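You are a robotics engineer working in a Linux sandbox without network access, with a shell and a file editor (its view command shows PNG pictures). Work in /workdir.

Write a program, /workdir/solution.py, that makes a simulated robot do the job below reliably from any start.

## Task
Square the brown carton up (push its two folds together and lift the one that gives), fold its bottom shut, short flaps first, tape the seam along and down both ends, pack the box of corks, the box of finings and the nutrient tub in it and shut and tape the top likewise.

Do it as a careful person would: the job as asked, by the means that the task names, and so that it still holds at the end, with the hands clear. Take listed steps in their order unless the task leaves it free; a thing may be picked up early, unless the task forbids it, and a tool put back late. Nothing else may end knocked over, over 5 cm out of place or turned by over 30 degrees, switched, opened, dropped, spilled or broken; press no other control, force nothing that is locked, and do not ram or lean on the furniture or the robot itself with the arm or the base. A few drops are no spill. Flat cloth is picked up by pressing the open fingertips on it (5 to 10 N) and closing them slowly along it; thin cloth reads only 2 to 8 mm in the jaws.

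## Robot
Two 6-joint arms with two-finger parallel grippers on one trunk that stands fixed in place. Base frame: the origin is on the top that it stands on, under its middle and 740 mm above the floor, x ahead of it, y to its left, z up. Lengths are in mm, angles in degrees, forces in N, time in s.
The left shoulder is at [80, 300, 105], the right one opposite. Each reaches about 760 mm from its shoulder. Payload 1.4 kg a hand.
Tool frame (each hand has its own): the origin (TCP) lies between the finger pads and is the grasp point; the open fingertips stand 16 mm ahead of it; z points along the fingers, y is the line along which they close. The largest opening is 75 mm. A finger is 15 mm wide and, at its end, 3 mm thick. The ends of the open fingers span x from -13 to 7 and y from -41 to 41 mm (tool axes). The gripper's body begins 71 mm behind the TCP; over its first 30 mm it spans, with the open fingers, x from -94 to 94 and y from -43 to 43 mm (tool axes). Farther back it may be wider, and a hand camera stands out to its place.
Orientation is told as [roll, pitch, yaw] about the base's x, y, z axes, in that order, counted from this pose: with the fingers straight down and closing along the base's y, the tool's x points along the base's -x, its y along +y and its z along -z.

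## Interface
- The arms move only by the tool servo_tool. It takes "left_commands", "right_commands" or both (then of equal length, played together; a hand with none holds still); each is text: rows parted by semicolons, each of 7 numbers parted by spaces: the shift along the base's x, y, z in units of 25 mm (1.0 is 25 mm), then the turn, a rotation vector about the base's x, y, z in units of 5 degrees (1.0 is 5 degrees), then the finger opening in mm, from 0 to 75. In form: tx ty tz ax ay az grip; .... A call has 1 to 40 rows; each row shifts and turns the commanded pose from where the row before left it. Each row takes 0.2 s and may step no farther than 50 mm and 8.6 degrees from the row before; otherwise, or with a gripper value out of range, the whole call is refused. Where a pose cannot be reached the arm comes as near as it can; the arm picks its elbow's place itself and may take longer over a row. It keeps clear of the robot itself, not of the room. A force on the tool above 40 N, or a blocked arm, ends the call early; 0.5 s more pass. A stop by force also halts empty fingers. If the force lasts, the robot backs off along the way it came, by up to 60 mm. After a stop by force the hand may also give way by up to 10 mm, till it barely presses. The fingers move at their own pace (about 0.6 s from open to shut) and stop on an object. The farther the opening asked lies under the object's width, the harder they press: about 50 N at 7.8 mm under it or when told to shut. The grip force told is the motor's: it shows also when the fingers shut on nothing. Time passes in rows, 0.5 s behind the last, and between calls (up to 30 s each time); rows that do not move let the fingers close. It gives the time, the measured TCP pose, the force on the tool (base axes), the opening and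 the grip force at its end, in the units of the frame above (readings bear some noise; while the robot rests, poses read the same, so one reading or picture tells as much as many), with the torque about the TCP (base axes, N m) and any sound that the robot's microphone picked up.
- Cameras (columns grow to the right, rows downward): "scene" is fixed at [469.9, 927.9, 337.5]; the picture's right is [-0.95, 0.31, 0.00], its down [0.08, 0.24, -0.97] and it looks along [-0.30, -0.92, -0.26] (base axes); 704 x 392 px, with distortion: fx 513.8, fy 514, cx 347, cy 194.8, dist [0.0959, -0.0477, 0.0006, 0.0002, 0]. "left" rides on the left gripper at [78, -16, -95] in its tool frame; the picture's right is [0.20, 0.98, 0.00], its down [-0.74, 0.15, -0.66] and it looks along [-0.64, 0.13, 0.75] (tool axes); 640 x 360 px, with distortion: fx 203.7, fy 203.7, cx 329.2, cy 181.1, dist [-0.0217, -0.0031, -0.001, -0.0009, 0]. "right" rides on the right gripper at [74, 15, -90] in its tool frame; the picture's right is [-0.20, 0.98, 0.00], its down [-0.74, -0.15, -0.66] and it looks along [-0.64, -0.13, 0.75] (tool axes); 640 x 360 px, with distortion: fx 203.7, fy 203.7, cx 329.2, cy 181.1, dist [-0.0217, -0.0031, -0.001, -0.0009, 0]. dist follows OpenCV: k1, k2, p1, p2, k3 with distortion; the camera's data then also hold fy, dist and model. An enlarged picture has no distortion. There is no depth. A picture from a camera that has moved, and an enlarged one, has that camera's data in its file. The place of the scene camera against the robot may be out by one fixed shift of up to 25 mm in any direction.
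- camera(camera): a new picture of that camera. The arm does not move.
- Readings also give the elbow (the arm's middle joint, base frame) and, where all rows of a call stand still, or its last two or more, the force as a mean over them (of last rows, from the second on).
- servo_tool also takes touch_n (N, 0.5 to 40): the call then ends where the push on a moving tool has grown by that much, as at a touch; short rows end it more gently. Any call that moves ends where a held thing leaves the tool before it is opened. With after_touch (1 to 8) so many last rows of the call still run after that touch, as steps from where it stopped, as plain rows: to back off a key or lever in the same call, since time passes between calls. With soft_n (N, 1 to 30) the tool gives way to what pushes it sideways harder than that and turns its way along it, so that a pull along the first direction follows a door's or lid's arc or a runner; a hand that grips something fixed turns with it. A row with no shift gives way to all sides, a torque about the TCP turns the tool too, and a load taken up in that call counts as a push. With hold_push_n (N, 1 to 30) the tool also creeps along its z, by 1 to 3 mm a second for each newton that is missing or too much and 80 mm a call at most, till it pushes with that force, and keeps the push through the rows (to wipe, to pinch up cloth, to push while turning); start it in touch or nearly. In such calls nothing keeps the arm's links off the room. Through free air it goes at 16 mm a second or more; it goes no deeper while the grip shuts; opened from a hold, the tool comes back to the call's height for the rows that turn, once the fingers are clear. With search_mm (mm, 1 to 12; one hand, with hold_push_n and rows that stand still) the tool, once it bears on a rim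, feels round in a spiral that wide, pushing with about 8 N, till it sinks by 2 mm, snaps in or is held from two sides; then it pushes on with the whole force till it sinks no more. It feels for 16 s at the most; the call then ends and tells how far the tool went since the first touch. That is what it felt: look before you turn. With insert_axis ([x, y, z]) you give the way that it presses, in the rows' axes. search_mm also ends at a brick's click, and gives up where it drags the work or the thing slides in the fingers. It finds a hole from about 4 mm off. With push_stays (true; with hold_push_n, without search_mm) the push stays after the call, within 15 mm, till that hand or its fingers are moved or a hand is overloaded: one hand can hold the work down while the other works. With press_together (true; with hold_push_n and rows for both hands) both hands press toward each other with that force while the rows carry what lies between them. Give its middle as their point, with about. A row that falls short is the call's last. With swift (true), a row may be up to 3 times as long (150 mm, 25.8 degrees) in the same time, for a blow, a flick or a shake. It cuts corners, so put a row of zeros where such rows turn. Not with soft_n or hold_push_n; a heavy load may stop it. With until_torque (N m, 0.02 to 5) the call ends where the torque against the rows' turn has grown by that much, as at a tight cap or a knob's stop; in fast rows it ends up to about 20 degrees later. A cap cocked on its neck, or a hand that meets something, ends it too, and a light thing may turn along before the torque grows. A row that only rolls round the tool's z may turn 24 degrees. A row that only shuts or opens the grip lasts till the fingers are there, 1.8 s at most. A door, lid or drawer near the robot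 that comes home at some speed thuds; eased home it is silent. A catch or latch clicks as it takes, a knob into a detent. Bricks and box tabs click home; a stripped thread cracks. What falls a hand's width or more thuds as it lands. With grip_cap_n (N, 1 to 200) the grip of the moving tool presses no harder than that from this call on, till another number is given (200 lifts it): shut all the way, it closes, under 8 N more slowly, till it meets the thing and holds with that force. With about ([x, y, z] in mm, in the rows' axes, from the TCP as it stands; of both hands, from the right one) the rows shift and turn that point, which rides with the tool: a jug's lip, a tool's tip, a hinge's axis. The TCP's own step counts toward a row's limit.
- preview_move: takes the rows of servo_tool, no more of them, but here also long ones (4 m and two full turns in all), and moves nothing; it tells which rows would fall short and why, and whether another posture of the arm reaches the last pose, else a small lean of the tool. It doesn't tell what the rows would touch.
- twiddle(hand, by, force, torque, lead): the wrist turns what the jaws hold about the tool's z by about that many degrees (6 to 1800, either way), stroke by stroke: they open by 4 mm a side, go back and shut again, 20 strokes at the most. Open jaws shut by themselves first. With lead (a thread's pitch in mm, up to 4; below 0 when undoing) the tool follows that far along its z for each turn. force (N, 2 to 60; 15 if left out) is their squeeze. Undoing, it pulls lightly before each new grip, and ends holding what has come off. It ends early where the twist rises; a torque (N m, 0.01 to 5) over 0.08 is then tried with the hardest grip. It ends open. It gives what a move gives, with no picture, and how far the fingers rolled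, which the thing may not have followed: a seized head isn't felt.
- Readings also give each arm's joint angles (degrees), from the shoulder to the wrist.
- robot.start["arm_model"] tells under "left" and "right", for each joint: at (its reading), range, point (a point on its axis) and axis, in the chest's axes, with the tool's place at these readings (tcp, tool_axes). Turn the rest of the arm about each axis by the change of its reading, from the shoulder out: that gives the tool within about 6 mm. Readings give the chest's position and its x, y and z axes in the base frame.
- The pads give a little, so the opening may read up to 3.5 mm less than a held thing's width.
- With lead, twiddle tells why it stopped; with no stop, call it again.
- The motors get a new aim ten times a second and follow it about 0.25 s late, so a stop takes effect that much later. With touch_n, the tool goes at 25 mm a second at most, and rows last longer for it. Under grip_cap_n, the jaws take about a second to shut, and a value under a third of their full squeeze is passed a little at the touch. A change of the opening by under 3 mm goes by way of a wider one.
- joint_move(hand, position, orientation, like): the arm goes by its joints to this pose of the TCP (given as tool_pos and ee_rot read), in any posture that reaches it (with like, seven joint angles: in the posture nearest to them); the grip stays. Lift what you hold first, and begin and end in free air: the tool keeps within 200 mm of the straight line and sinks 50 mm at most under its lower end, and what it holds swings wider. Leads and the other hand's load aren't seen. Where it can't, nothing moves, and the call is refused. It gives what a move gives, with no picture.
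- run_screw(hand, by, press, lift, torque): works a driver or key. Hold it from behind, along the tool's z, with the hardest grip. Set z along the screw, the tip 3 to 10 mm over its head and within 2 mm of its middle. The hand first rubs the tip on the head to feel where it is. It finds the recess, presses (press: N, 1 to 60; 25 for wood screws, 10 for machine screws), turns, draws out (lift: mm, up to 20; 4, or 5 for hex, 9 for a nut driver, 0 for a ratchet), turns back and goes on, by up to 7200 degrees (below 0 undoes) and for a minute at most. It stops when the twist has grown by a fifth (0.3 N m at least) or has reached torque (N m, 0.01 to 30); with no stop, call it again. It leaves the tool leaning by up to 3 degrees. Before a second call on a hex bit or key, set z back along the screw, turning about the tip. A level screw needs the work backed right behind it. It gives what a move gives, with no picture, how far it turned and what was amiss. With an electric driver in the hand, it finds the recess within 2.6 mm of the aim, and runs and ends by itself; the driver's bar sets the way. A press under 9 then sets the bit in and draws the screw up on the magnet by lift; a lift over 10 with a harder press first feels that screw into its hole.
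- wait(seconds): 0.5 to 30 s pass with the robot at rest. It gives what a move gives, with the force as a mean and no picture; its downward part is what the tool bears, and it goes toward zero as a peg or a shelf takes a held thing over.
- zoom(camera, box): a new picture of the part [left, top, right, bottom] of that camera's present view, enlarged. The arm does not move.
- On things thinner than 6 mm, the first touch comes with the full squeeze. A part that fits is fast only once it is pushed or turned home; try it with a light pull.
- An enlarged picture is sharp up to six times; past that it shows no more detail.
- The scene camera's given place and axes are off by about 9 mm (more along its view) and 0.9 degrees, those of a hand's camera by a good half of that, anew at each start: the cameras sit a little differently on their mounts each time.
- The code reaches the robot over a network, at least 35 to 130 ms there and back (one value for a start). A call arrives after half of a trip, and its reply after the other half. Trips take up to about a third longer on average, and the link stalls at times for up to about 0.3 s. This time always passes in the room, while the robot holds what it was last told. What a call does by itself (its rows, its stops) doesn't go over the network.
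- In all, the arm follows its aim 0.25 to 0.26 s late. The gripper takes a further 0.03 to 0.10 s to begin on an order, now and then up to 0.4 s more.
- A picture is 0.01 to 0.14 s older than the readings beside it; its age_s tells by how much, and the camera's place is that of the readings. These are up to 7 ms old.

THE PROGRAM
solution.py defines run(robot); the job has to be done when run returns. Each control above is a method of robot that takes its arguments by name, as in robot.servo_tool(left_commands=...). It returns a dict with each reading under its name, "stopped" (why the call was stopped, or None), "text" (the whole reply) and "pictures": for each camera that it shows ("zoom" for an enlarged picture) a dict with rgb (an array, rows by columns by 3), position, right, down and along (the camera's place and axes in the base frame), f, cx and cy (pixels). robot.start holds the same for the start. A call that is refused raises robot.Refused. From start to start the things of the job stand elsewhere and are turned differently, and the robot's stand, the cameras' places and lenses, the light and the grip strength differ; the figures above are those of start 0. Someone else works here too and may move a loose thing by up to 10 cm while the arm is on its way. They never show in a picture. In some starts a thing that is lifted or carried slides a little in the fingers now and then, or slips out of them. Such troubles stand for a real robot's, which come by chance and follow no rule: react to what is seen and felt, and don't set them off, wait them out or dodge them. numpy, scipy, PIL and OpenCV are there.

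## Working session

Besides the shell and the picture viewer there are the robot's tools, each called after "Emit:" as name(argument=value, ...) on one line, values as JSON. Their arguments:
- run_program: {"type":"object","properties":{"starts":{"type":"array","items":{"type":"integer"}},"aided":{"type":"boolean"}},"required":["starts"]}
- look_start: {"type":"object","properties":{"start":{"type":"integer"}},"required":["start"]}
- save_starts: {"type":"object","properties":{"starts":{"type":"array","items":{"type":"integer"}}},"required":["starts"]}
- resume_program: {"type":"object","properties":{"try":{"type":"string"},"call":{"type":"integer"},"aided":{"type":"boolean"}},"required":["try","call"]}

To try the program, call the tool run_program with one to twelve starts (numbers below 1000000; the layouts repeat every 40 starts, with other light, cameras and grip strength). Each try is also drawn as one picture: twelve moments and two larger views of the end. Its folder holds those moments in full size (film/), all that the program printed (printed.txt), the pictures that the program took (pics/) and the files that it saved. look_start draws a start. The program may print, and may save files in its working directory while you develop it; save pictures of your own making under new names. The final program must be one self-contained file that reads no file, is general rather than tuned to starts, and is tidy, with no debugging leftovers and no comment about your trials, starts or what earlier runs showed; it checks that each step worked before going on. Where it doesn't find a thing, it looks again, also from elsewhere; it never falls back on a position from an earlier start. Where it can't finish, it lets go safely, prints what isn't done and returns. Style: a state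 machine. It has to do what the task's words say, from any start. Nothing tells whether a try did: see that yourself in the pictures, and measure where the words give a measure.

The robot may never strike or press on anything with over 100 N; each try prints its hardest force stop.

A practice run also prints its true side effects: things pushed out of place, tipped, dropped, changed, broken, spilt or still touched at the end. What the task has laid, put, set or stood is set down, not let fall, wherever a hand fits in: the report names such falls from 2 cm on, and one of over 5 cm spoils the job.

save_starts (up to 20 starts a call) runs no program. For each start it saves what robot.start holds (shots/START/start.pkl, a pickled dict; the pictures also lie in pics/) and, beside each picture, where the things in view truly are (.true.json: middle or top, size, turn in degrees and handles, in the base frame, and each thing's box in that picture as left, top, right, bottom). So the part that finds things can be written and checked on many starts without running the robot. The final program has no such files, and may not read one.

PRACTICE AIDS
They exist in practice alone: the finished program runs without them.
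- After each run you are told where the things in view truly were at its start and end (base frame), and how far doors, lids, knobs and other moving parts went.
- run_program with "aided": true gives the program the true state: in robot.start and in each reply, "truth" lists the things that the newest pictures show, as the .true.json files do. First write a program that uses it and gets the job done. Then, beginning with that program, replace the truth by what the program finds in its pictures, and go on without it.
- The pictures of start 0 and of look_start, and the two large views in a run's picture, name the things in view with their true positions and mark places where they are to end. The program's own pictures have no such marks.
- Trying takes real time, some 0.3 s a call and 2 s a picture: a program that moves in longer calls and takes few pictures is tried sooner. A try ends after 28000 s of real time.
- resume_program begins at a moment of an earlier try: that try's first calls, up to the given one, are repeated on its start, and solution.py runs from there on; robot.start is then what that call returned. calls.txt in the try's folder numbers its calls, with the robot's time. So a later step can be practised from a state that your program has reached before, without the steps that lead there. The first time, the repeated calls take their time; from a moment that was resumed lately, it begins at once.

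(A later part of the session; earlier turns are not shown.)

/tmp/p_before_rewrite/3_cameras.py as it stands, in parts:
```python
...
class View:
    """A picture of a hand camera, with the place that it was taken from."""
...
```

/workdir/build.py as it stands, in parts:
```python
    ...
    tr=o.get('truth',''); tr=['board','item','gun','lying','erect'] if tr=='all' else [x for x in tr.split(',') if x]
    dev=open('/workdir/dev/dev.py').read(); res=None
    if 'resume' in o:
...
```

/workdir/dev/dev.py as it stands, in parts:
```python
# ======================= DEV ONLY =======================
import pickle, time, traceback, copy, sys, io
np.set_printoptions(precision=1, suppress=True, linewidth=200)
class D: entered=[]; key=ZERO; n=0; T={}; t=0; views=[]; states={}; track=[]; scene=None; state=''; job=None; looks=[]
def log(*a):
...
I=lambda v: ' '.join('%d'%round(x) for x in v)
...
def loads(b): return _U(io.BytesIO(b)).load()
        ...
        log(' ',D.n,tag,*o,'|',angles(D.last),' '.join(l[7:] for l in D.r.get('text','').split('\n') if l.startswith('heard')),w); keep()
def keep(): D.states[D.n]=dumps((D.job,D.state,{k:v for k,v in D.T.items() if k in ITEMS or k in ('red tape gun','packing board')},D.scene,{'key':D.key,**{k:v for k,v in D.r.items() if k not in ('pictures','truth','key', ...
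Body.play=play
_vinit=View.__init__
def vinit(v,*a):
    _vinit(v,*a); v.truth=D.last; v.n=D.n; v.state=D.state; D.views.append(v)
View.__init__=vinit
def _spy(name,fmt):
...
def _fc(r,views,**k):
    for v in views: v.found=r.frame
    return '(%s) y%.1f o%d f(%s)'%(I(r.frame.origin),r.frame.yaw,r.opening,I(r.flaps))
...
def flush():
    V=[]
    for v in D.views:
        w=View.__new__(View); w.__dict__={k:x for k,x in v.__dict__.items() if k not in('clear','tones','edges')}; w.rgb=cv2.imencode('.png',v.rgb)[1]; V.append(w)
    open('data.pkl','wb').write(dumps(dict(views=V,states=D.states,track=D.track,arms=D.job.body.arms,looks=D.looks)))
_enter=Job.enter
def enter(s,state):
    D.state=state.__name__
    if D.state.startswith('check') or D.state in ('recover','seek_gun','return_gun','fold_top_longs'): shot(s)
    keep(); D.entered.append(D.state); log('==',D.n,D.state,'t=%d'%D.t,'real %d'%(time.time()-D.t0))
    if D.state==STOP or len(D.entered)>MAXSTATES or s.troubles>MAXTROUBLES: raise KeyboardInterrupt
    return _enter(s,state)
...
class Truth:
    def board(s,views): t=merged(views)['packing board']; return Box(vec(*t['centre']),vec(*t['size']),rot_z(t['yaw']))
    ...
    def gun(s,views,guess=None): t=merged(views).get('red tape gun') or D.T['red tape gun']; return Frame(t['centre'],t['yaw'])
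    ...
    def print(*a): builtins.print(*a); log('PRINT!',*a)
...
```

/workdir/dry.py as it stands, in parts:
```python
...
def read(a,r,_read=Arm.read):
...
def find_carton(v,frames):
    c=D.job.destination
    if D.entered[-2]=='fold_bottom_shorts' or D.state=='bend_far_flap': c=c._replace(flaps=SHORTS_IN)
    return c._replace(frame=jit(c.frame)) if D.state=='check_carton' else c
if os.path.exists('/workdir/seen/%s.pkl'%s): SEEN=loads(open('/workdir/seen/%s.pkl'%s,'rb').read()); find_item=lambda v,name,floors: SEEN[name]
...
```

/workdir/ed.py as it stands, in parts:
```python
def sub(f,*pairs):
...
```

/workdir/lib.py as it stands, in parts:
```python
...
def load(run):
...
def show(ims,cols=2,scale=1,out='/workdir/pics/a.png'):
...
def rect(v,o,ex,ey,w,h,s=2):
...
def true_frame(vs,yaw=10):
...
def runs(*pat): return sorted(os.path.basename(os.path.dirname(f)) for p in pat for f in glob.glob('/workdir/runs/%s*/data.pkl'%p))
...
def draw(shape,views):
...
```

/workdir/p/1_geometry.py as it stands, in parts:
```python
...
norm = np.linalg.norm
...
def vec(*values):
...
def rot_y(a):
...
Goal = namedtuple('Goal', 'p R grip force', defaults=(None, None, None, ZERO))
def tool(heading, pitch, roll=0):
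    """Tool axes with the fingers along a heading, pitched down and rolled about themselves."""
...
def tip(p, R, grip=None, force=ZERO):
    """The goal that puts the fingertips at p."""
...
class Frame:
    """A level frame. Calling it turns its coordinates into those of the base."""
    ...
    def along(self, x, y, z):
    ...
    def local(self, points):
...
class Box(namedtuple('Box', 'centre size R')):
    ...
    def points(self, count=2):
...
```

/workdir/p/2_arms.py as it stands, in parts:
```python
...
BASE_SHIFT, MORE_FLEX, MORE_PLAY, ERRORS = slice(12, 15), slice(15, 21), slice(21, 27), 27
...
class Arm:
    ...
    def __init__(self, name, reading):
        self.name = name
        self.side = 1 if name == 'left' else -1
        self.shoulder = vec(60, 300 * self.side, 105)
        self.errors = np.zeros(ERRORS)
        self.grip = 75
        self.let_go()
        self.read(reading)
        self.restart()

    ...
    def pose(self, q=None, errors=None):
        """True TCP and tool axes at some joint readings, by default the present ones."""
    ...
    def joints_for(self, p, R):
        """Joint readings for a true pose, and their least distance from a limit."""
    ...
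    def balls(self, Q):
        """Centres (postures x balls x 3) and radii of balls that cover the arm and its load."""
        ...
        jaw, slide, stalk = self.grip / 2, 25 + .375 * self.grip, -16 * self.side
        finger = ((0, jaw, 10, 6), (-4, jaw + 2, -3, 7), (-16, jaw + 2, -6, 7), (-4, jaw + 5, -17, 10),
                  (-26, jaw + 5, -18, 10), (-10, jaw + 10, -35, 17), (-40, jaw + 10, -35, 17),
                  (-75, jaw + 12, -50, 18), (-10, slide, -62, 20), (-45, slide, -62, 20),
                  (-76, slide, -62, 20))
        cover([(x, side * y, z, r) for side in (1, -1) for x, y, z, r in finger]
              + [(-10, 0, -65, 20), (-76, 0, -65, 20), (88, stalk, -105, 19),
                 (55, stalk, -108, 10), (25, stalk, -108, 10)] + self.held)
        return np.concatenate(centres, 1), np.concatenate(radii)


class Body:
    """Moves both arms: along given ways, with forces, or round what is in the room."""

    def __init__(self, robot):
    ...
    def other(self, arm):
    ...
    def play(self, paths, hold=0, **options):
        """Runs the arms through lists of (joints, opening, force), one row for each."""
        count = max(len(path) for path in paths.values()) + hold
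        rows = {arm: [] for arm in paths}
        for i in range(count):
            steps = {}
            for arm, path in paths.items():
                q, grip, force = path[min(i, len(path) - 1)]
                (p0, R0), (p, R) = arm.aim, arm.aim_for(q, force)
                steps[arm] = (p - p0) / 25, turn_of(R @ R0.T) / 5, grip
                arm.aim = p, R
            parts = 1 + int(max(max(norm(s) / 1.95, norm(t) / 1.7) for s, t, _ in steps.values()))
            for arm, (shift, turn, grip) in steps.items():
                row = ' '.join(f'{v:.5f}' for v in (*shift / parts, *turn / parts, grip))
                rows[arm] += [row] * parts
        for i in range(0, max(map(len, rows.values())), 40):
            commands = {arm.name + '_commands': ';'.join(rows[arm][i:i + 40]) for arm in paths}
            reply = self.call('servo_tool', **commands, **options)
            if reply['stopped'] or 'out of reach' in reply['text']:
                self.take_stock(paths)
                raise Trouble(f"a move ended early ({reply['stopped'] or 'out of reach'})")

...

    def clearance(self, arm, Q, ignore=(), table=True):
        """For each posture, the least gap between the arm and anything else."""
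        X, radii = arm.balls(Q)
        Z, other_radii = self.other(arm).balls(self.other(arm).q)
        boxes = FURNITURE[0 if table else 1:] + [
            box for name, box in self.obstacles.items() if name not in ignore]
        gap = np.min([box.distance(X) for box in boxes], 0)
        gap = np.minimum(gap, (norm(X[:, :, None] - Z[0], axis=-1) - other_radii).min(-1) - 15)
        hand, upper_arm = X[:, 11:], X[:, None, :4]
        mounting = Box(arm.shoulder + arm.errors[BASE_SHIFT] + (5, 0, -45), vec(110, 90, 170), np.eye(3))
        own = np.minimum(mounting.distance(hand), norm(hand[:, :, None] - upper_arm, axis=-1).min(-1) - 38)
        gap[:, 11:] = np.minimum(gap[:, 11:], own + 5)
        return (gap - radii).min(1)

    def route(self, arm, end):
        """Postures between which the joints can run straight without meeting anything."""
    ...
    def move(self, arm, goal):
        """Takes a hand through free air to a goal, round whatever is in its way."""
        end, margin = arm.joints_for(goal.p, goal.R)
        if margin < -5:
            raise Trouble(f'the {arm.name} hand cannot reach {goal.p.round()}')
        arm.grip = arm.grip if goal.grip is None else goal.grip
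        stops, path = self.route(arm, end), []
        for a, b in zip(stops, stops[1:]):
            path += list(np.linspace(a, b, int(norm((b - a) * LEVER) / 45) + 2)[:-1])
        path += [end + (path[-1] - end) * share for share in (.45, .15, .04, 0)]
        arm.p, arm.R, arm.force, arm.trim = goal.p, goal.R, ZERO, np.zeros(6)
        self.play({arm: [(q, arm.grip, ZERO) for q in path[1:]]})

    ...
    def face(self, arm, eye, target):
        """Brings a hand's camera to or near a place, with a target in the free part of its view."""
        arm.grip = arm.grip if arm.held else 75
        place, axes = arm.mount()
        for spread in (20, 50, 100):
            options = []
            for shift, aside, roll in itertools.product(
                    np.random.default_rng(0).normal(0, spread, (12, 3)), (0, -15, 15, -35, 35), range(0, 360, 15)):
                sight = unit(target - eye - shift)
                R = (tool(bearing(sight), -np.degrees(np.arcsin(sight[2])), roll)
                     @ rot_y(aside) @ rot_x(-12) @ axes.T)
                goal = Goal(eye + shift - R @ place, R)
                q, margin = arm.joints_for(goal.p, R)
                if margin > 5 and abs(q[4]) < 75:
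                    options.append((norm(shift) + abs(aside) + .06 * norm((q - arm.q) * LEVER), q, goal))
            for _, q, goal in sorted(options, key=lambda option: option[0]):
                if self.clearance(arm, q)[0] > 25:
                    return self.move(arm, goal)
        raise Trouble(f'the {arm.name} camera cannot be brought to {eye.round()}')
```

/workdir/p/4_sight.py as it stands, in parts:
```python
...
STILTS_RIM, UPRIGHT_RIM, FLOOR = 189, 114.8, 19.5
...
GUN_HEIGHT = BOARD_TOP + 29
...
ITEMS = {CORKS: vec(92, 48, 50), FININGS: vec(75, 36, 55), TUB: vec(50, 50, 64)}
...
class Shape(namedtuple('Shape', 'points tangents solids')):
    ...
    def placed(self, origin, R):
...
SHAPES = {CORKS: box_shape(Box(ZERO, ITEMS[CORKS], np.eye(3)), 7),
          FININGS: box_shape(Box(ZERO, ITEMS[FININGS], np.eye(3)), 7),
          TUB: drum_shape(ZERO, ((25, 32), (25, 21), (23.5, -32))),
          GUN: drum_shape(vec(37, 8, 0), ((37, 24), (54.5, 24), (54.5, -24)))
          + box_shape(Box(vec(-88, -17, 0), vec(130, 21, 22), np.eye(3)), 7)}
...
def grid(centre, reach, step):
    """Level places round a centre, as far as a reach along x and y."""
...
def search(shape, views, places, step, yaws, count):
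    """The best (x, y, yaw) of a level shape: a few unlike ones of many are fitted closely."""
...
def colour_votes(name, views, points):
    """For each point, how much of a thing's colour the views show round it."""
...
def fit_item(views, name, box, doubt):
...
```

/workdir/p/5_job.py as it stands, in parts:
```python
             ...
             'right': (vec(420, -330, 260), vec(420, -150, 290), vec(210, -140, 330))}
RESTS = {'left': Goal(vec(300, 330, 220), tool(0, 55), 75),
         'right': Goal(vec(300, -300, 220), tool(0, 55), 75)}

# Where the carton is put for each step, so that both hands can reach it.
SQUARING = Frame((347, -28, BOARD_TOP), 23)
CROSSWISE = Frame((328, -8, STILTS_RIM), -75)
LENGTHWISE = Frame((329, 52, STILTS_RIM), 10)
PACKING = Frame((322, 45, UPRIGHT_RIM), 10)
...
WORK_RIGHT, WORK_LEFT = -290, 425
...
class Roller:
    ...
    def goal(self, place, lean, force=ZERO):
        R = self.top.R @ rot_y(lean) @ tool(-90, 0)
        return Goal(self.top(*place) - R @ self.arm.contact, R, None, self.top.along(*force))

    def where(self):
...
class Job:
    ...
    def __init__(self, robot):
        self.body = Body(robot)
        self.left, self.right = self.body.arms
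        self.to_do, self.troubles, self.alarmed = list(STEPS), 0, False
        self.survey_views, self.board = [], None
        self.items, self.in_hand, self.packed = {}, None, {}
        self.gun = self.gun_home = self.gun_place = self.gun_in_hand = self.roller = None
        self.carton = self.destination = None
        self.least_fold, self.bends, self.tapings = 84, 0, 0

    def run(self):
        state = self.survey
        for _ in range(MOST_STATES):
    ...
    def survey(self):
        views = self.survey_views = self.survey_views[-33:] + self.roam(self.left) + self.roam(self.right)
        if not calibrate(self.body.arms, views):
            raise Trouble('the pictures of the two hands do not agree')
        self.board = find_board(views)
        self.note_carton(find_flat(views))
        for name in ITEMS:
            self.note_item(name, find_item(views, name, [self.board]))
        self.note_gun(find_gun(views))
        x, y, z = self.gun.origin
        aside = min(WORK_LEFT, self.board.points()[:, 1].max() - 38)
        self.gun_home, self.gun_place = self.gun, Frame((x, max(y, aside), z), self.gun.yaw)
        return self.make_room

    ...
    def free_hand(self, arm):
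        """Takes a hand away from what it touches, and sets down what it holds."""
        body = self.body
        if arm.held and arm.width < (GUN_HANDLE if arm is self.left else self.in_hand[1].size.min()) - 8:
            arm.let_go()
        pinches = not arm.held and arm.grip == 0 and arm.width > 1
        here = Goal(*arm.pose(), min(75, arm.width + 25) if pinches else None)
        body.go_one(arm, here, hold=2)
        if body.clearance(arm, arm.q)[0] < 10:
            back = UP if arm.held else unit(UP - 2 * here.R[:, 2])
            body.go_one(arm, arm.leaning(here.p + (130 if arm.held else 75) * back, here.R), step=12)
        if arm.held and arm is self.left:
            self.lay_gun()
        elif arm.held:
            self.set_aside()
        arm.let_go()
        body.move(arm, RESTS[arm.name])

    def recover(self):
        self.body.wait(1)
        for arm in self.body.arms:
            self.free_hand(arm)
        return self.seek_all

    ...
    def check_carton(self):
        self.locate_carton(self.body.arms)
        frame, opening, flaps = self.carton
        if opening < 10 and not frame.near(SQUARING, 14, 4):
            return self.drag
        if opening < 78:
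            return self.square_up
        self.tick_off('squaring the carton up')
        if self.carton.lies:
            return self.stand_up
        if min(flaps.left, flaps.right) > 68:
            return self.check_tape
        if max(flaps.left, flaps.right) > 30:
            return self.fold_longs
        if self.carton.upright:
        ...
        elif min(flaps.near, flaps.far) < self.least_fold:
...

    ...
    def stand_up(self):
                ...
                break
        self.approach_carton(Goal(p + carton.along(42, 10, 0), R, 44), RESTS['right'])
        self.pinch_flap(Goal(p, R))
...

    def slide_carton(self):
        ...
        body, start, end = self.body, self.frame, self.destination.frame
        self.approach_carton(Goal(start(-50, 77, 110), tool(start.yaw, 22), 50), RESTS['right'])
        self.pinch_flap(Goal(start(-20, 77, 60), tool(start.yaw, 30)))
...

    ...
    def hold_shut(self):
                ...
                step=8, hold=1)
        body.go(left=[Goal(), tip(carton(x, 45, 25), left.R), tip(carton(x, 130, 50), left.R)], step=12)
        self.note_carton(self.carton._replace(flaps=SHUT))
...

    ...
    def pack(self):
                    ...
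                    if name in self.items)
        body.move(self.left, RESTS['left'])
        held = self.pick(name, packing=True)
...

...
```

```bash
cd /workdir && export OMP_NUM_THREADS=1 && python3 - <<'E'
from ed import sub
sub('p/2_arms.py',
("""        self.errors = np.zeros(ERRORS)
        self.grip = 75
""","""        self.rest = Goal(vec(300, 320 * self.side, 220), tool(0, 55), 75)
        self.errors = np.zeros(ERRORS)
        self.grip = 75
        self.only_looks = False     # such an arm makes way for the other one
"""),
("""                arm.aim = p, R
""","""                arm.aim, arm.only_looks = (p, R), False
"""),
("""    def clearance(self, arm, Q, ignore=(), table=True):
        \"\"\"For each posture, the least gap between the arm and anything else.\"\"\"
        X, radii = arm.balls(Q)
        Z, other_radii = self.other(arm).balls(self.other(arm).q)
""","""    def clearance(self, arm, Q, ignore=(), table=True):
        \"\"\"For each posture, the least gap between the arm and anything else.\"\"\"
        X, radii = arm.balls(Q)
"""),
("""        gap = np.min([box.distance(X) for box in boxes], 0)
        gap = np.minimum(gap, (norm(X[:, :, None] - Z[0], axis=-1) - other_radii).min(-1) - 15)
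""","""        gap = np.min([box.distance(X) for box in boxes] + [self.other(arm).distance(X) - 15], 0)
"""),
("""        return np.concatenate(centres, 1), np.concatenate(radii)
""","""        return np.concatenate(centres, 1), np.concatenate(radii)

    def distance(self, points):
        centres, radii = self.balls(self.q)
        return (norm(points[..., None, :] - centres[0], axis=-1) - radii).min(-1)
"""),
("""        stops, path = self.route(arm, end), []
""","""        other, (centres, radii) = self.other(arm), arm.balls(end)
        if other.only_looks and (other.distance(centres) - radii).min() < 35:
            self.move(other, other.rest)
        stops, path = self.route(arm, end), []
"""),
("""                    return self.move(arm, goal)
""","""                    self.move(arm, goal)
                    arm.only_looks = True
                    return
"""))
sub('p/5_job.py',
("RESTS = {","\n# Where the carton is put",""),
("LENGTHWISE = Frame((329, 52, STILTS_RIM), 10)","LENGTHWISE = Frame((323, 52, STILTS_RIM), 11)"),
("body.move(arm, RESTS[arm.name])","body.move(arm, arm.rest)"),
("R, 44), RESTS['right'])","R, 44), self.right.rest)"),
("50), RESTS['right'])","50), self.right.rest)"),
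("RESTS['left'])","self.left.rest)"),
("tip(carton(x, 130, 50), left.R)","tip(carton(x, 100, 75), left.R)"),
("""        x, y, z = self.gun.origin
""","        return self.make_room","""        self.gun_home = self.gun_place = self.gun
        if self.gun.origin[1] < WORK_LEFT:
            aside = min(WORK_LEFT + 25, self.board.points()[:, 1].max() - 38)
            self.gun_place = Frame((self.board.centre[0] + 55, aside, GUN_HEIGHT), self.gun.yaw)
        self.survey_views = []
"""),
("""        R = self.top.R @ rot_y(lean) @ tool(-90, 0)
        return Goal(self.top(*place) - R @ self.arm.contact, R, None, self.top.along(*force))
""","""        for less in range(12):
            R = self.top.R @ rot_y(lean - less) @ tool(-90, 0)
            p = self.top(*place) - R @ self.arm.contact
            if self.arm.joints_for(p, R)[1] > 5:
                break
        return Goal(p, R, None, self.top.along(*force))
"""))
sub('dev/dev.py',
("_vinit(v,*a); v.truth=D.last; v.n=D.n; v.state=D.state; D.views.append(v)","""_vinit(v,*a); v.truth=D.last; v.n=D.n; v.state=D.state
    w=View.__new__(View); w.__dict__={k:x for k,x in v.__dict__.items() if k!='clear'}; w.rgb=cv2.imencode('.png',v.rgb)[1]; D.views.append(w); v.twin=w"""),
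("for v in views: v.found=r.frame","for v in views: v.twin.found=r.frame"),
("    V=[]\n    for v in D.views:","    open('data.pkl'","    V=D.views\n"),
("'real %d'%(time.time()-D.t0))","'real %d'%(time.time()-D.t0),'%dMB'%(resource.getrusage(0).ru_maxrss/1e3))"),
("copy, sys, io","copy, sys, io, resource"),
("def keep(): D.states","def keep():\n  if not D.job.survey_views: D.states"))
E
./build.py && (python3 dry.py 3 1 & python3 dry.py 13 1; wait) | sed 's/tape_seam:[0-9]* *NEAR![0-9-]*;\? \?//g; s/[a-z_]*:[0-9]* *OWN!. [0-9]\+;\? \?//g; s/   */ /g' | cut -c1-400
```

```text
The job is done.
13 calls 362 check_gun 
The job is done.
3 calls 355 check_gun 
```

Emit:
run_program(starts=[1001,1003,1005,1015], aided=true)

```text
start 1001: the program ran to its end; ended at 1551 s after 727 calls; force stops 0; side effects: none; picture: runs/060_start1001/film.png
truly, at the start (base frame, mm): brown carton middle [297.0, 96.0, 14.0], turned 96.0 degrees; box of corks middle [273.0, -126.0, 37.0], turned 155.0 degrees; brown carton inside top [341.0, 101.0, 91.0], turned 96.0 degrees; box of finings middle [447.0, -68.0, 40.0], turned 170.0 degrees; nutrient tub middle [385.0, -186.0, 44.0], turned -158.0 degrees; brown carton back bottom flap middle [370.0, 254.0, 23.0], turned to 0.0 degrees (shut 90.0, open 0.0); brown carton right bottom flap middle [362.0, 289.0, 16.0], turned to -0.0 degrees (shut 90.0, open 0.0); brown carton right wall middle [278.0, 280.0, 16.0], turned to 2.0 degrees (shut 90.0, open 0.0); brown carton back wall middle [281.0, 245.0, 23.0], turned to 178.0 degrees (shut 90.0, open 0.0); packing board middle [303.0, 201.0, 6.0], turned 90.0 degrees; brown carton front bottom flap middle [385.0, 105.0, 14.0], turned to 0.0 degrees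 (shut 90.0, open 0.0); brown carton back top flap middle [193.0, 236.0, 23.0], turned to 0.0 degrees (shut 90.0, open 0.0); brown carton left bottom flap middle [385.0, 70.0, 20.0], turned to 0.0 degrees (shut 90.0, open 0.0); red tape gun middle [300.0, 514.0, 41.0], turned -175.0 degrees; brown carton left wall middle [301.0, 61.0, 20.0], turned to 2.0 degrees (shut 90.0, open 0.0); brown carton left top flap middle [216.0, 52.0, 20.0], turned to 0.0 degrees (shut 90.0, open 0.0)
truly, at the end (base frame, mm): brown carton middle [299.0, 99.0, 64.0], turned 26.0 degrees; nutrient tub middle [269.0, -25.0, 51.0], turned -115.0 degrees; brown carton front top flap middle [299.0, 99.0, 153.0], turned to 0.7 degrees (shut 90.0, open 0.0); brown carton right top flap middle [402.0, 63.0, 111.0], turned to 90.6 degrees (shut 90.0, open 0.0); brown carton left top flap middle [266.0, -1.0, 124.0], turned to 69.7 degrees (shut 90.0, open 0.0); brown carton right wall middle [435.0, 81.0, 64.0], turned to 88.2 degrees (shut 90.0, open 0.0); brown carton back top flap middle [371.0, -37.0, 153.0], turned to -1.4 degrees (shut 90.0, open 0.0); packing board middle [303.0, 201.0, 6.0], turned 90.0 degrees; brown carton front bottom flap middle [316.0, 65.0, 14.0], turned to 90.0 degrees (shut 90.0, open 0.0); brown carton right bottom flap middle [402.0, 63.0, 17.0], turned to 89.7 degrees (shut 90.0, open 0.0); brown carton back wall middle [371.0, -37.0, 64.0], turned to 91.8 degrees (shut 90.0, open 0.0); brown carton left wall middle [235.0, -18.0, 64.0], turned to 88.2 degrees (shut 90.0, open 0.0); brown carton back bottom flap middle [354.0, -2.0, 14.0], turned to 90.0 degrees (shut 90.0, open 0.0); red tape gun middle [296.0, 517.0, 41.0], turned -175.0 degrees
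truly, parts that move: brown carton back bottom flap turns from 90 (shut) to 0 (open) degrees: 0 at the start, -1.4 to 90.3 on the way, 90 at the end; brown carton right bottom flap turns from 90 (shut) to 0 (open) degrees: -0 at the start, -0 to 148.7 on the way, 89.7 at the end; brown carton right wall turns from 90 (shut) to 0 (open) degrees: 2 at the start, 2 to 135 on the way, 88.2 at the end; brown carton back wall turns from 90 (shut) to 0 (open) degrees: 178 at the start, 45 to 178 on the way, 91.8 at the end; brown carton front bottom flap turns from 90 (shut) to 0 (open) degrees: 0 at the start, -0.1 to 90.3 on the way, 90 at the end; brown carton back top flap turns from 90 (shut) to 0 (open) degrees: 0 at the start, -1.5 to 1.9 on the way, -1.4 at the end; brown carton left bottom flap turns from 90 (shut) to 0 (open) degrees: 0 at the start, 0 to 148.2 on the way, 89.7 at the end; brown carton left wall turns from 90 (shut) to 0 (open) degrees: 2 at the start, 2 to 135 on the way, 88.2 at the end
pack: the nutrient tub does not seem to be where it was
pack: the box of finings is not to be seen in the carton
fold_top_longs: the left flap does not go down
slide_carton: the left hand cannot reach [258.  76. 225.]
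slide_carton: the left hand cannot reach [258.  76. 225.]
slide_carton: the left hand cannot reach [259.  76. 225.]
slide_carton: the left hand cannot reach [259.  75. 225.]
STOPPED at recover

start 1003: the program ran to its end; ended at 1201 s after 603 calls; force stops 0; side effects: none; picture: runs/060_start1003/film.png
truly, at the start (base frame, mm): brown carton middle [282.0, -45.0, 14.0], turned 93.0 degrees; box of corks middle [243.0, -228.0, 37.0], turned 163.0 degrees; brown carton inside top [327.0, -43.0, 91.0], turned 93.0 degrees; box of finings middle [372.0, -369.0, 40.0], turned 73.0 degrees; nutrient tub middle [288.0, -348.0, 44.0], turned 116.0 degrees; red tape gun middle [321.0, 313.0, 41.0], turned -174.0 degrees; brown carton right bottom flap middle [358.0, 144.0, 16.0], turned to -0.0 degrees (shut 90.0, open 0.0); brown carton back bottom flap middle [363.0, 109.0, 23.0], turned to 0.0 degrees (shut 90.0, open 0.0); brown carton right wall middle [273.0, 140.0, 16.0], turned to 2.0 degrees (shut 90.0, open 0.0); brown carton back wall middle [275.0, 105.0, 23.0], turned to 178.0 degrees (shut 90.0, open 0.0); brown carton left bottom flap middle [369.0, -76.0, 20.0], turned to 0.0 degrees (shut 90.0, open 0.0); brown carton left wall middle [284.0, -80.0, 20.0], turned to 2.0 degrees (shut 90.0, open 0.0); brown carton front bottom flap middle [371.0, -41.0, 14.0], turned to 0.0 degrees (shut 90.0, open 0.0); brown carton back top flap middle [186.0, 101.0, 23.0], turned to 0.0 degrees (shut 90.0, open 0.0); brown carton left top flap middle [199.0, -84.0, 20.0], turned to 0.0 degrees (shut 90.0, open 0.0); packing board middle [328.0, 0.0, 6.0], turned 91.0 degrees
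truly, at the end (base frame, mm): brown carton middle [313.0, 122.0, 64.0], turned 10.0 degrees; box of corks middle [266.0, 74.0, 44.0], turned -168.0 degrees; brown carton inside top [327.0, 47.0, 20.0], turned 10.0 degrees; box of finings middle [322.0, 26.0, 45.0], turned 15.0 degrees; nutrient tub middle [260.0, -1.0, 51.0], turned 144.0 degrees; brown carton left top flap middle [217.0, 27.0, 149.0], turned to 0.3 degrees (shut 90.0, open 0.0); brown carton left wall middle [217.0, 27.0, 64.0], turned to 89.7 degrees (shut 90.0, open 0.0); brown carton back top flap middle [341.0, -29.0, 153.0], turned to 0.3 degrees (shut 90.0, open 0.0); brown carton left bottom flap middle [254.0, 34.0, 18.0], turned to 89.8 degrees (shut 90.0, open 0.0); brown carton back wall middle [341.0, -29.0, 64.0], turned to 90.3 degrees (shut 90.0, open 0.0); brown carton front top flap middle [313.0, 122.0, 153.0], turned to 0.7 degrees (shut 90.0, open 0.0); red tape gun middle [377.0, 401.0, 41.0], turned -175.0 degrees; brown carton back bottom flap middle [334.0, 9.0, 14.0], turned to 90.1 degrees (shut 90.0, open 0.0); packing board middle [329.0, 0.0, 6.0], turned 91.0 degrees; brown carton front bottom flap middle [320.0, 85.0, 14.0], turned to 90.1 degrees (shut 90.0, open 0.0); brown carton right bottom flap middle [399.0, 60.0, 18.0], turned to 89.8 degrees (shut 90.0, open 0.0)
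truly, parts that move: brown carton right bottom flap turns from 90 (shut) to 0 (open) degrees: -0 at the start, -0 to 147.1 on the way, 89.8 at the end; brown carton back bottom flap turns from 90 (shut) to 0 (open) degrees: 0 at the start, -1.4 to 90.3 on the way, 90.1 at the end; brown carton right wall turns from 90 (shut) to 0 (open) degrees: 2 at the start, 2 to 135 on the way, 89.7 at the end; brown carton back wall turns from 90 (shut) to 0 (open) degrees: 178 at the start, 45 to 178 on the way, 90.3 at the end; brown carton left bottom flap turns from 90 (shut) to 0 (open) degrees: 0 at the start, 0 to 148.5 on the way, 89.8 at the end; brown carton left wall turns from 90 (shut) to 0 (open) degrees: 2 at the start, 2 to 135 on the way, 89.7 at the end; brown carton front bottom flap turns from 90 (shut) to 0 (open) degrees: 0 at the start, 0 to 90.3 on the way, 90.1 at the end; brown carton back top flap turns from 90 (shut) to 0 (open) degrees: 0 at the start, 0 to 1.7 on the way, 0.3 at the end
pack: the nutrient tub does not seem to be where it was
pack: the box of corks does not seem to be where it was
fold_top_shorts: the carton does not seem to be where it was
recover: there is no free way for the right arm
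recover: there is no free way for the right arm
recover: there is no free way for the right arm
recover: there is no free way for the right arm
STOPPED at recover

start 1005: the program ran to its end; ended at 1526 s after 758 calls; force stops 0; side effects: none; picture: runs/060_start1005/film.png
truly, at the start (base frame, mm): brown carton middle [342.0, 143.0, 14.0], turned 89.0 degrees; box of corks middle [136.0, -65.0, 33.0], turned 75.0 degrees; brown carton inside top [387.0, 143.0, 91.0], turned 89.0 degrees; box of finings middle [345.0, -98.0, 40.0], turned -74.0 degrees; nutrient tub middle [465.0, -60.0, 44.0], turned 5.0 degrees; brown carton back bottom flap middle [433.0, 292.0, 23.0], turned to 0.0 degrees (shut 90.0, open 0.0); brown carton back wall middle [344.0, 293.0, 23.0], turned to 178.0 degrees (shut 90.0, open 0.0); brown carton right bottom flap middle [430.0, 327.0, 16.0], turned to -0.0 degrees (shut 90.0, open 0.0); brown carton right wall middle [345.0, 328.0, 16.0], turned to 2.0 degrees (shut 90.0, open 0.0); packing board middle [323.0, 219.0, 6.0], turned 89.0 degrees; brown carton back top flap middle [255.0, 294.0, 23.0], turned to 0.0 degrees (shut 90.0, open 0.0); brown carton right top flap middle [260.0, 329.0, 16.0], turned to -0.0 degrees (shut 90.0, open 0.0); brown carton front bottom flap middle [431.0, 142.0, 14.0], turned to 0.0 degrees (shut 90.0, open 0.0); brown carton left bottom flap middle [427.0, 107.0, 20.0], turned to 0.0 degrees (shut 90.0, open 0.0); brown carton left wall middle [342.0, 108.0, 20.0], turned to 2.0 degrees (shut 90.0, open 0.0); brown carton left top flap middle [257.0, 109.0, 20.0], turned to 0.0 degrees (shut 90.0, open 0.0)
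truly, at the end (base frame, mm): brown carton middle [298.0, 121.0, 64.0], turned 17.0 degrees; box of finings middle [195.0, -326.0, 28.0], turned -179.0 degrees; nutrient tub middle [261.0, 1.0, 51.0], turned 8.0 degrees; brown carton front top flap middle [298.0, 120.0, 153.0], turned to 1.0 degrees (shut 90.0, open 0.0); packing board middle [323.0, 219.0, 6.0], turned 89.0 degrees; red tape gun middle [318.0, 533.0, 41.0], turned -176.0 degrees; brown carton right top flap middle [430.0, 82.0, 149.0], turned to -0.3 degrees (shut 90.0, open 0.0); brown carton front bottom flap middle [309.0, 84.0, 14.0], turned to 90.0 degrees (shut 90.0, open 0.0); brown carton right wall middle [430.0, 82.0, 64.0], turned to 87.8 degrees (shut 90.0, open 0.0); brown carton left top flap middle [217.0, 15.0, 149.0], turned to 0.0 degrees (shut 90.0, open 0.0); brown carton back wall middle [349.0, -24.0, 64.0], turned to 92.2 degrees (shut 90.0, open 0.0); brown carton right bottom flap middle [394.0, 69.0, 17.0], turned to 89.7 degrees (shut 90.0, open 0.0); brown carton left wall middle [217.0, 15.0, 64.0], turned to 87.8 degrees (shut 90.0, open 0.0); brown carton back top flap middle [349.0, -24.0, 153.0], turned to 0.9 degrees (shut 90.0, open 0.0); brown carton back bottom flap middle [337.0, 12.0, 14.0], turned to 90.0 degrees (shut 90.0, open 0.0)
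truly, parts that move: brown carton back bottom flap turns from 90 (shut) to 0 (open) degrees: 0 at the start, -1.4 to 90.3 on the way, 90 at the end; brown carton back wall turns from 90 (shut) to 0 (open) degrees: 178 at the start, 45 to 178 on the way, 92.2 at the end; brown carton right bottom flap turns from 90 (shut) to 0 (open) degrees: -0 at the start, -0 to 146.5 on the way, 89.7 at the end; brown carton right wall turns from 90 (shut) to 0 (open) degrees: 2 at the start, 2 to 135 on the way, 87.8 at the end; brown carton back top flap turns from 90 (shut) to 0 (open) degrees: 0 at the start, -0.6 to 4.4 on the way, 0.9 at the end; brown carton right top flap turns from 90 (shut) to 0 (open) degrees: -0 at the start, -0.3 to -0 on the way, -0.3 at the end; brown carton front bottom flap turns from 90 (shut) to 0 (open) degrees: 0 at the start, -0.4 to 90.3 on the way, 90 at the end; brown carton left bottom flap turns from 90 (shut) to 0 (open) degrees: 0 at the start, 0 to 148 on the way, 89.7 at the end
pack: the box of finings does not go down into the carton
pack: a move ended early (out of reach)
pack: a move ended early (out of reach)
make_room: the box of finings is out of reach
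make_room: the box of finings does not seem to be where it was
pack: a move ended early (out of reach)
pack: a move ended early (out of reach)
STOPPED at recover

start 1015: the program ran to its end; ended at 1495 s after 727 calls; force stops 0; side effects: none; picture: runs/060_start1015/film.png
truly, at the start (base frame, mm): brown carton middle [354.0, 86.0, 14.0], turned 89.0 degrees; box of corks middle [177.0, -31.0, 37.0], turned 95.0 degrees; brown carton inside top [399.0, 85.0, 91.0], turned 89.0 degrees; box of finings middle [291.0, -190.0, 40.0], turned -125.0 degrees; nutrient tub middle [183.0, -118.0, 44.0], turned -93.0 degrees; brown carton right bottom flap middle [441.0, 270.0, 16.0], turned to -0.0 degrees (shut 90.0, open 0.0); brown carton back wall middle [355.0, 236.0, 23.0], turned to 178.0 degrees (shut 90.0, open 0.0); brown carton back bottom flap middle [444.0, 235.0, 23.0], turned to 0.0 degrees (shut 90.0, open 0.0); brown carton back top flap middle [266.0, 236.0, 23.0], turned to 0.0 degrees (shut 90.0, open 0.0); packing board middle [335.0, 161.0, 6.0], turned 89.0 degrees; red tape gun middle [334.0, 474.0, 41.0], turned -176.0 degrees; brown carton front bottom flap middle [443.0, 85.0, 14.0], turned to 0.0 degrees (shut 90.0, open 0.0); brown carton left wall middle [354.0, 51.0, 20.0], turned to 2.0 degrees (shut 90.0, open 0.0); brown carton left bottom flap middle [439.0, 50.0, 20.0], turned to 0.0 degrees (shut 90.0, open 0.0); brown carton left top flap middle [269.0, 51.0, 20.0], turned to 0.0 degrees (shut 90.0, open 0.0)
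truly, at the end (base frame, mm): brown carton middle [323.0, 132.0, 64.0], turned 7.0 degrees; red tape gun middle [335.0, 478.0, 41.0], turned -176.0 degrees; brown carton front top flap middle [328.0, 94.0, 115.0], turned to 90.2 degrees (shut 90.0, open 0.0); packing board middle [335.0, 161.0, 6.0], turned 89.0 degrees; brown carton left top flap middle [262.0, 49.0, 111.0], turned to 90.0 degrees (shut 90.0, open 0.0); brown carton right top flap middle [408.0, 63.0, 111.0], turned to 90.0 degrees (shut 90.0, open 0.0); brown carton front bottom flap middle [328.0, 94.0, 14.0], turned to 90.0 degrees (shut 90.0, open 0.0); brown carton back top flap middle [342.0, 18.0, 115.0], turned to 90.3 degrees (shut 90.0, open 0.0); brown carton left wall middle [224.0, 43.0, 64.0], turned to 87.7 degrees (shut 90.0, open 0.0); brown carton right wall middle [446.0, 69.0, 64.0], turned to 87.7 degrees (shut 90.0, open 0.0); brown carton back wall middle [347.0, -20.0, 64.0], turned to 92.3 degrees (shut 90.0, open 0.0); brown carton right bottom flap middle [408.0, 63.0, 17.0], turned to 89.7 degrees (shut 90.0, open 0.0); brown carton back bottom flap middle [342.0, 18.0, 14.0], turned to 90.0 degrees (shut 90.0, open 0.0)
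truly, parts that move: brown carton right bottom flap turns from 90 (shut) to 0 (open) degrees: -0 at the start, -0 to 148.3 on the way, 89.7 at the end; brown carton back wall turns from 90 (shut) to 0 (open) degrees: 178 at the start, 45 to 178 on the way, 92.3 at the end; brown carton back bottom flap turns from 90 (shut) to 0 (open) degrees: 0 at the start, -2.1 to 90.3 on the way, 90 at the end; brown carton back top flap turns from 90 (shut) to 0 (open) degrees: 0 at the start, -0.1 to 90.3 on the way, 90.3 at the end; brown carton front bottom flap turns from 90 (shut) to 0 (open) degrees: 0 at the start, 0 to 90.3 on the way, 90 at the end; brown carton left wall turns from 90 (shut) to 0 (open) degrees: 2 at the start, 2 to 135 on the way, 87.7 at the end; brown carton left bottom flap turns from 90 (shut) to 0 (open) degrees: 0 at the start, 0 to 148.5 on the way, 89.7 at the end; brown carton left top flap turns from 90 (shut) to 0 (open) degrees: 0 at the start, 0 to 114.7 on the way, 90 at the end
pack: the box of finings is not to be seen in the carton
tape_near_end: the roller of the tape gun does not follow the carton
The job is done.
```

```bash
cd /workdir && cat > lg.py <<'E'
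#!/usr/bin/env python3
"""lg.py RUN [FROM TO [regex]] : log lines of calls; without range the states and prints"""
import sys,re,glob
for f in sorted(glob.glob('/workdir/runs/%s/log.txt'%sys.argv[1].replace(':','*start'))):
    n=0; o=[]
    for l in open(f):
        w=l.split(); m=re.match(r'(== | +)(\d+) ',l); n=int(m[2]) if m else n
        if len(sys.argv)<3:
            if w and w[0]=='==' and w[2] not in('check_carton','make_room','fold_longs','seek_all'): o.append(w[2]+':'+w[1])
            elif 'PRINT!' in l or 'CRASH' in l: o.append('[%s]'%l[7:].strip().split(': ',1)[-1][:50])
        elif int(sys.argv[2])<=n<=int(sys.argv[3]) and re.search(sys.argv[4] if len(sys.argv)>4 else '',l):
            print(re.sub(r' (bb|fb|lb|rb|lw|rw)=(90|8[5-9])|:\d{3,4}| real.*| f\([-\d ]+\)(?= [|R])','',' '.join(w))[:190])
    if o: print(f.split('/')[-2],' '.join(o))
E
chmod +x lg.py; tail -3 runs/060_start1015/log.txt | cut -c1-100;  grep "^==" runs/060_start1015/log.txt | tail -1; ./lg.py 060:1005; ./lg.py 060:1005 380 470 'pack|find_|contents|PRINT|>>' | head -42
```

```text
  726 free_hand:1332 R(298 -57 255) e(-1 -1 -3) r(0 -1 0) w75.1 | bb=90 bt=90 ft=90 lb=89 lt=90 lw=8
  727 free_hand:1341 R(306 -323 209) e(-1 -3 -1) r(-1 0 0) w75.1 | bt=90 fb=90 ft=90 lb=89 lt=90 lw=
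PRINT! The job is done.
== 714 check_gun t=1457 real 1362 473MB
060_start1005 survey:0 drag:146 square_up:166 stand_up:195 fold_bottom_shorts:218 slide_carton:237 fold_bottom_longs:259 hold_shut:268 check_shut:271 take_gun:277 tape_near_end:289 tape_seam:307 tape_far_end:326 return_gun:343 check_tape:352 turn_over:363 pack:384 pack:404 pack:423 [the box of finings does not go down into the carto] recover:440 pack:492 [a move ended early (out of reach)] recover:504 pack:552 [a move ended early (out of reach)] recover:564 [the box of finings is out of reach] recover:602 [the box of finings does not seem to be where it wa] recover:642 pack:690 [a move ended early (out of reach)] recover:701 pack:749 [a move ended early (out of reach)] recover:758 [STOPPED at recover]
# find_carton (326 47 115) y17.7 o91 f(0 0 1 2) s0.42 8s
== 384 pack t=797
385 pack L(305 317 210) e(-2 -3 0) r(0 0 0) w75.0 | C(324 48 64) y17
395 pack R(286 31 263) e(0 2 -6) r(-1 1 0) w49.3 | C(324 48 64) y17
399 pack R(258 11 73) e(1 -1 -5) r(-1 -1 0) w49.3 | C(324 48 64) y17
400 pack R(259 12 73) e(2 0 -5) r(-1 -1 0) w62.3 | C(324 48 64) y17
401 pack R(286 28 268) e(0 -2 -1) r(0 0 0) w62.3 | C(324 48 64) y17
# contents ['nutrient tub'] s0.42 0s
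== 404 pack t=847
405 pack L(307 318 215) e(0 -2 5) r(1 -1 0) w75.0 | C(324 48 64) y17
414 pack R(306 36 262) e(-2 -1 -4) r(0 1 0) w46.9 | C(324 48 64) y17
418 pack R(318 77 57) e(-1 0 -4) r(0 1 0) w46.9 | C(324 48 64) y17
419 pack R(318 78 58) e(-1 1 -3) r(0 0 -1) w66.9 | C(324 48 64) y17
420 pack R(309 36 266) e(0 -1 0) r(0 0 -1) w66.9 | C(324 48 64) y17
# contents ['box of corks', 'nutrient tub'] s0.42 0s
== 423 pack t=885
424 pack L(308 318 217) e(1 -2 6) r(1 -1 0) w75.0 | C(324 48 64) y17
435 pack R(298 35 258) e(-1 0 -6) r(0 1 0) w35.9 | C(324 48 64) y17
439 pack R(355 46 91) e(23 10 35) r(6 -6 -1) w35.9 | C(324 48 64) y17
PRINT! pack: the box of finings does not go down into the carton
# find_carton (325 47 115) y17.6 o91 f(0 1 1 2) s0.40 6s
# find_gun (320 530 41) y185.1 s0.62 0s
```

```bash
cd /workdir && export OMP_NUM_THREADS=1 && ./lg.py 060:1005 492 504 | cut -c1-260; cat > t.py <<'E'
exec(open('/workdir/lib.py').read())
ims=[]
for r in runs('060'):
    d=load(r); V=[v for v in d['views'] if v.state=='pack' and v.hand=='right' and v.eye[2]>300 and v.opening>70 and v.eye[1]>-100]
    for v in V[:3]:
        F=true_frame([v]); P=F.origin + grid(vec(0, 0, -50), (90, 60), 10) @ F.R.T
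        print(r[9:],v.n,I(F.local(v.eye)),[(n.split()[-1][0],I(F.local(vec(*v.truth[n]['centre']))),int(v.truth[n]['tilt']),'%.2f'%colour_votes(n,[v],P).max()) for n in ITEMS if n in v.truth and v.truth[n]['centre'][1]>-100])
        ims.append(rect(v,F(0,0,-50),F.R[:,0],-F.R[:,1],280,200,1.1))
show(ims,3)
E
python3 t.py
```

```text
== 492 pack t=1010
493 pack L(305 317 210) e(-2 -3 0) r(1 0 0) w75.0 | C(324 48 64) y17
494 pick R(209 -329 104) e(2 -5 -4) r(-1 0 0) w74.8 | C(324 48 64) y17
497 pick R(208 -331 68) e(0 -4 -2) r(-1 0 0) w59.8 | C(324 48 64) y17 OWN!r 23
498 settle R(210 -326 68) e(2 1 -2) r(0 0 0) w59.6 | C(324 48 64) y17 OWN!r 23
499 settle R(208 -330 70) e(0 -3 0) r(-1 0 1) w62.7 | C(324 48 64) y17 OWN!r 23
500 settle R(208 -326 71) e(0 1 1) r(0 0 -1) w59.6 | C(324 48 64) y17 OWN!r 23
>> right hand out of reach, approached as far as the arm can: row 3 (row 3: the arm would meet the robot's body; short by 5.0 mm and 0.0 degrees)
503 pick R(209 -325 50) e(0 0 0) r(0 0 0) w62.7 | C(324 48 64) y17 OWN!r -7
PRINT! pack: a move ended early (out of reach)
== 504 recover t=1037
1001 461 -11 -17 254 [('t', '-75 -18 -64', 0, '0.63')]
1001 480 -11 -17 253 [('c', '-17 38 -72', 3, '0.60'), ('t', '-78 -24 -64', 0, '0.63')]
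1001 500 -11 -18 255 [('c', '-17 39 -72', 3, '0.60'), ('f', '-7 -17 -70', 3, '0.23'), ('t', '-78 -24 -64', 0, '0.63')]
1003 475 -16 -22 248 [('t', '-74 -14 -64', 0, '0.59')]
1003 546 -18 -34 240 [('c', '-55 38 -71', 0, '0.63'), ('t', '-74 -35 -64', 0, '0.58')]
1003 566 -26 -38 252 [('c', '-55 38 -71', 0, '0.63'), ('f', '-9 -20 -70', 3, '0.25'), ('t', '-74 -35 -64', 0, '0.56')]
1005 404 -4 -17 245 [('t', '-74 -15 -64', 0, '0.63')]
1005 423 -3 -18 243 [('c', '-19 40 -72', 3, '0.62'), ('t', '-74 -28 -64', 0, '0.63')]
1015 404 -21 -29 250 [('t', '-72 -16 -64', 0, '0.63')]
1015 424 -17 -26 246 [('c', '-19 40 -72', 3, '0.62'), ('t', '-75 -27 -64', 0, '0.63')]
1015 444 -18 -27 244 [('c', '-19 44 -72', 3, '0.62'), ('f', '-6 -18 -70', 3, '0.17'), ('t', '-74 -26 -64', 0, '0.63')]
```

View /workdir/pics/a.png

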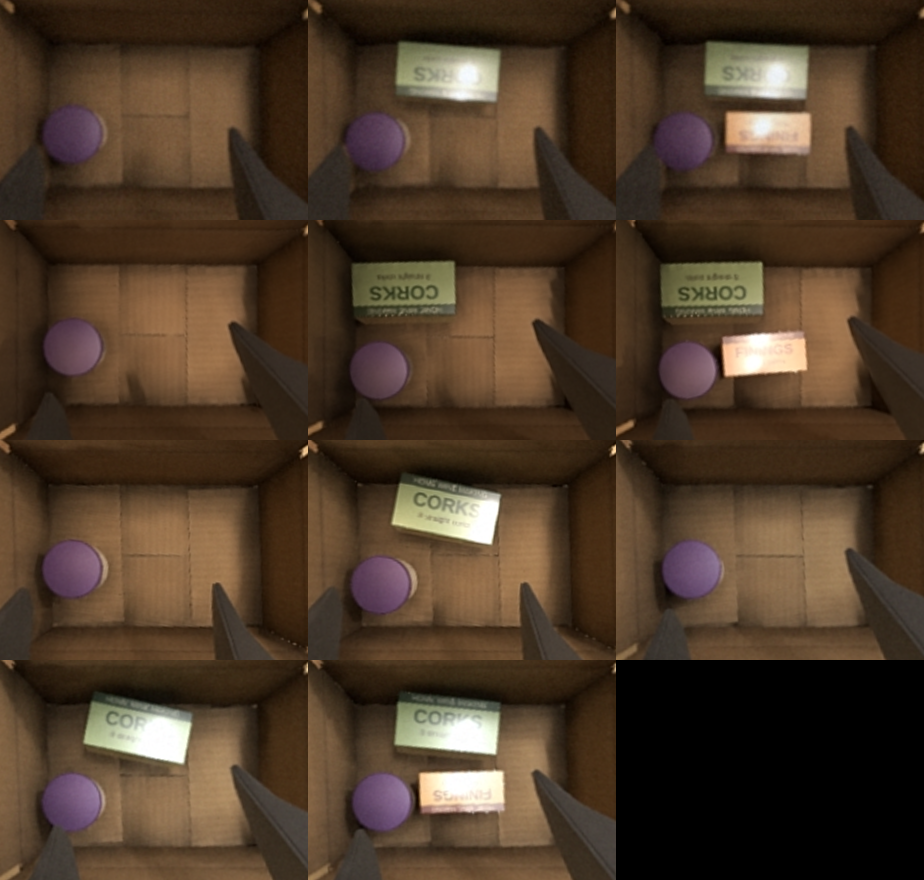

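```bash
cd /workdir && export OMP_NUM_THREADS=1 && ./lg.py 060:1003 400 590 'find_|PRINT|>>|stays|free_hand' | cut -c1-130; cat > t.py <<'E'
exec(open('/workdir/lib.py').read())
ims=[]
for r in runs('060'):
    d=load(r); V=[v for v in d['views'] if v.state in('pack','make_room') and v.hand=='right' and v.eye[2]<290 and v.opening>70]; o=[]
    for v in V:
        j=loads(d['states'][max(k for k in d['states'] if k<=v.n)])[0]
        n=min(j.items,key=lambda n:norm(j.items[n].centre[:2]-j.right.p[:2])); b=j.items[n]; m=fit_item([v],n,b,(8,8,1,2,2,6)); t=v.truth.get(n)
        o.append('%d%s %.2f'%(v.n,n.split()[-1][0],m.score)+(' b(%s) m(%s)'%(I(b.centre-t['centre']),I(m.pose.centre-t['centre'])) if t else ''))
        if m.score<.42: ims+=draw(SHAPES[n].placed(m.pose.centre,m.pose.R),[v])
    print(r[9:],'; '.join(o))
show(ims,3,.55)
E
python3 t.py
```

```text
# find_carton (328 47 115) y10.6 o89 f(1 1 1 -1) s0.40 7s
PRINT! pack: the nutrient tub does not seem to be where it was
410 free_hand L(312 323 220) e(1 2 0) r(1 0 0) w74.7 | C(327 47 64) y10
411 free_hand L(309 319 210) e(2 -1 0) r(0 0 0) w74.7 | C(327 47 64) y10
412 free_hand R(292 -354 127) e(1 -3 1) r(-1 -1 0) w75.0 | C(327 47 64) y10
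413 free_hand R(306 -320 211) e(-1 0 1) r(1 0 -1) w75.0 | C(327 47 64) y10
# find_carton (327 48 115) y10.6 o89 f(1 1 1 0) s0.41 5s
# find_gun (378 401 41) y186.4 s0.65 0s
# find_item box of corks (261 -458 27) y2 t89 s0.30 0s
# find_item box of finings (372 -367 37) y74 t0 s0.54 0s
# find_item nutrient tub (326 -313 42) y0 t0 s0.66 0s
# find_carton (328 46 115) y10.1 o89 f(1 1 2 0) s0.39 6s
# carton_stays True s0.39 0s
PRINT! pack: the box of corks does not seem to be where it was
482 free_hand L(312 323 217) e(2 1 1) r(1 0 0) w74.7 | C(327 47 64) y10
483 free_hand L(310 318 210) e(3 -2 0) r(0 0 0) w74.7 | C(327 47 64) y10
484 free_hand R(278 -462 101) e(-1 -3 -1) r(0 0 0) w75.0 | C(327 47 64) y10
485 free_hand R(307 -320 208) e(0 0 -2) r(0 0 0) w75.0 | C(327 47 64) y10
# find_carton (326 47 115) y10.6 o90 f(1 2 1 2) s0.39 5s
# find_gun (379 401 41) y186.4 s0.61 0s
# find_item box of corks (228 -461 24) y173 t89 s0.44 0s
# find_item box of finings (372 -369 37) y72 t0 s0.64 0s
# find_carton (328 45 115) y10.2 o89 f(1 2 2 0) s0.38 5s
# carton_stays True s0.38 0s
# carton_stays True s0.38 0s
# find_carton (329 45 115) y10.3 o89 f(1 2 1 1) s0.37 5s
# carton_stays False s0.37 0s
PRINT! fold_top_shorts: the carton does not seem to be where it was
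585 free_hand L(460 81 218) e(3 1 1) r(1 0 0) w0.0 | C(327 47 64) y10
586 free_hand L(309 319 211) e(2 -1 0) r(0 0 -1) w75.0 | C(327 47 64) y10
587 free_hand R(191 -8 153) e(-2 -3 -3) r(0 0 -1) w0.0 | C(327 47 64) y10
PRINT! recover: there is no free way for the right arm
590 free_hand L(311 319 212) e(2 -1 1) r(0 0 -1) w75.0 | C(327 47 64) y10
1001 102c 0.67 b(2 -1 0) m(3 -2 0); 113f 0.71 b(3 -1 -4) m(4 -1 -4); 126t 0.61 b(1 -1 -2) m(2 0 -2); 394t 0.04 b(7 57 -2) m(5 56 -2); 446t 0.61 b(-2 -2 -2) m(0 -3 -2); 465c 0.50 b(1 -1 1) m(3 -2 1); 484f 0.61 b(0 -1 0) m(2 -3 0)
1003 102c 0.76 b(1 1 -1) m(1 0 -1); 407t -0.04 b(-37 -34 -3) m(-33 -36 -3); 459t 0.63 b(0 1 -2) m(2 2 -2); 479c 0.15 b(50 6 2) m(52 5 2); 531c 0.14 b(17 3 -1) m(21 6 -1); 550f 0.60 b(0 0 -3) m(1 1 -3)
1005 102c 0.73 b(3 0 0) m(2 2 0); 114f 0.67 b(3 0 -1) m(1 2 -1); 125t 0.73 b(2 -1 -2) m(4 1 -2); 388t 0.66 b(8 0 -2) m(3 0 -2); 408c 0.75 b(7 0 -2) m(3 -1 -2); 427f 0.68 b(5 -2 -2) m(2 -1 -3); 496f 0.61 b(1 2 0) m(2 -1 0); 556f 0.62 b(1 2 0) m(1 -1 0); 694f 0.62 b(2 0 0) m(1 -1 0); 753f 0.60 b(0 0 -1) m(2 -1 -1)
1015 102c 0.70 b(2 0 1) m(1 1 1); 114f 0.70 b(3 1 -1) m(3 1 -1); 127t 0.73 b(3 0 1) m(2 1 1); 389t 0.63 b(6 2 -2) m(3 2 -2); 408c 0.65 b(9 2 -2) m(5 -1 -2); 428f 0.63 b(8 3 -2) m(4 -1 -3)
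```

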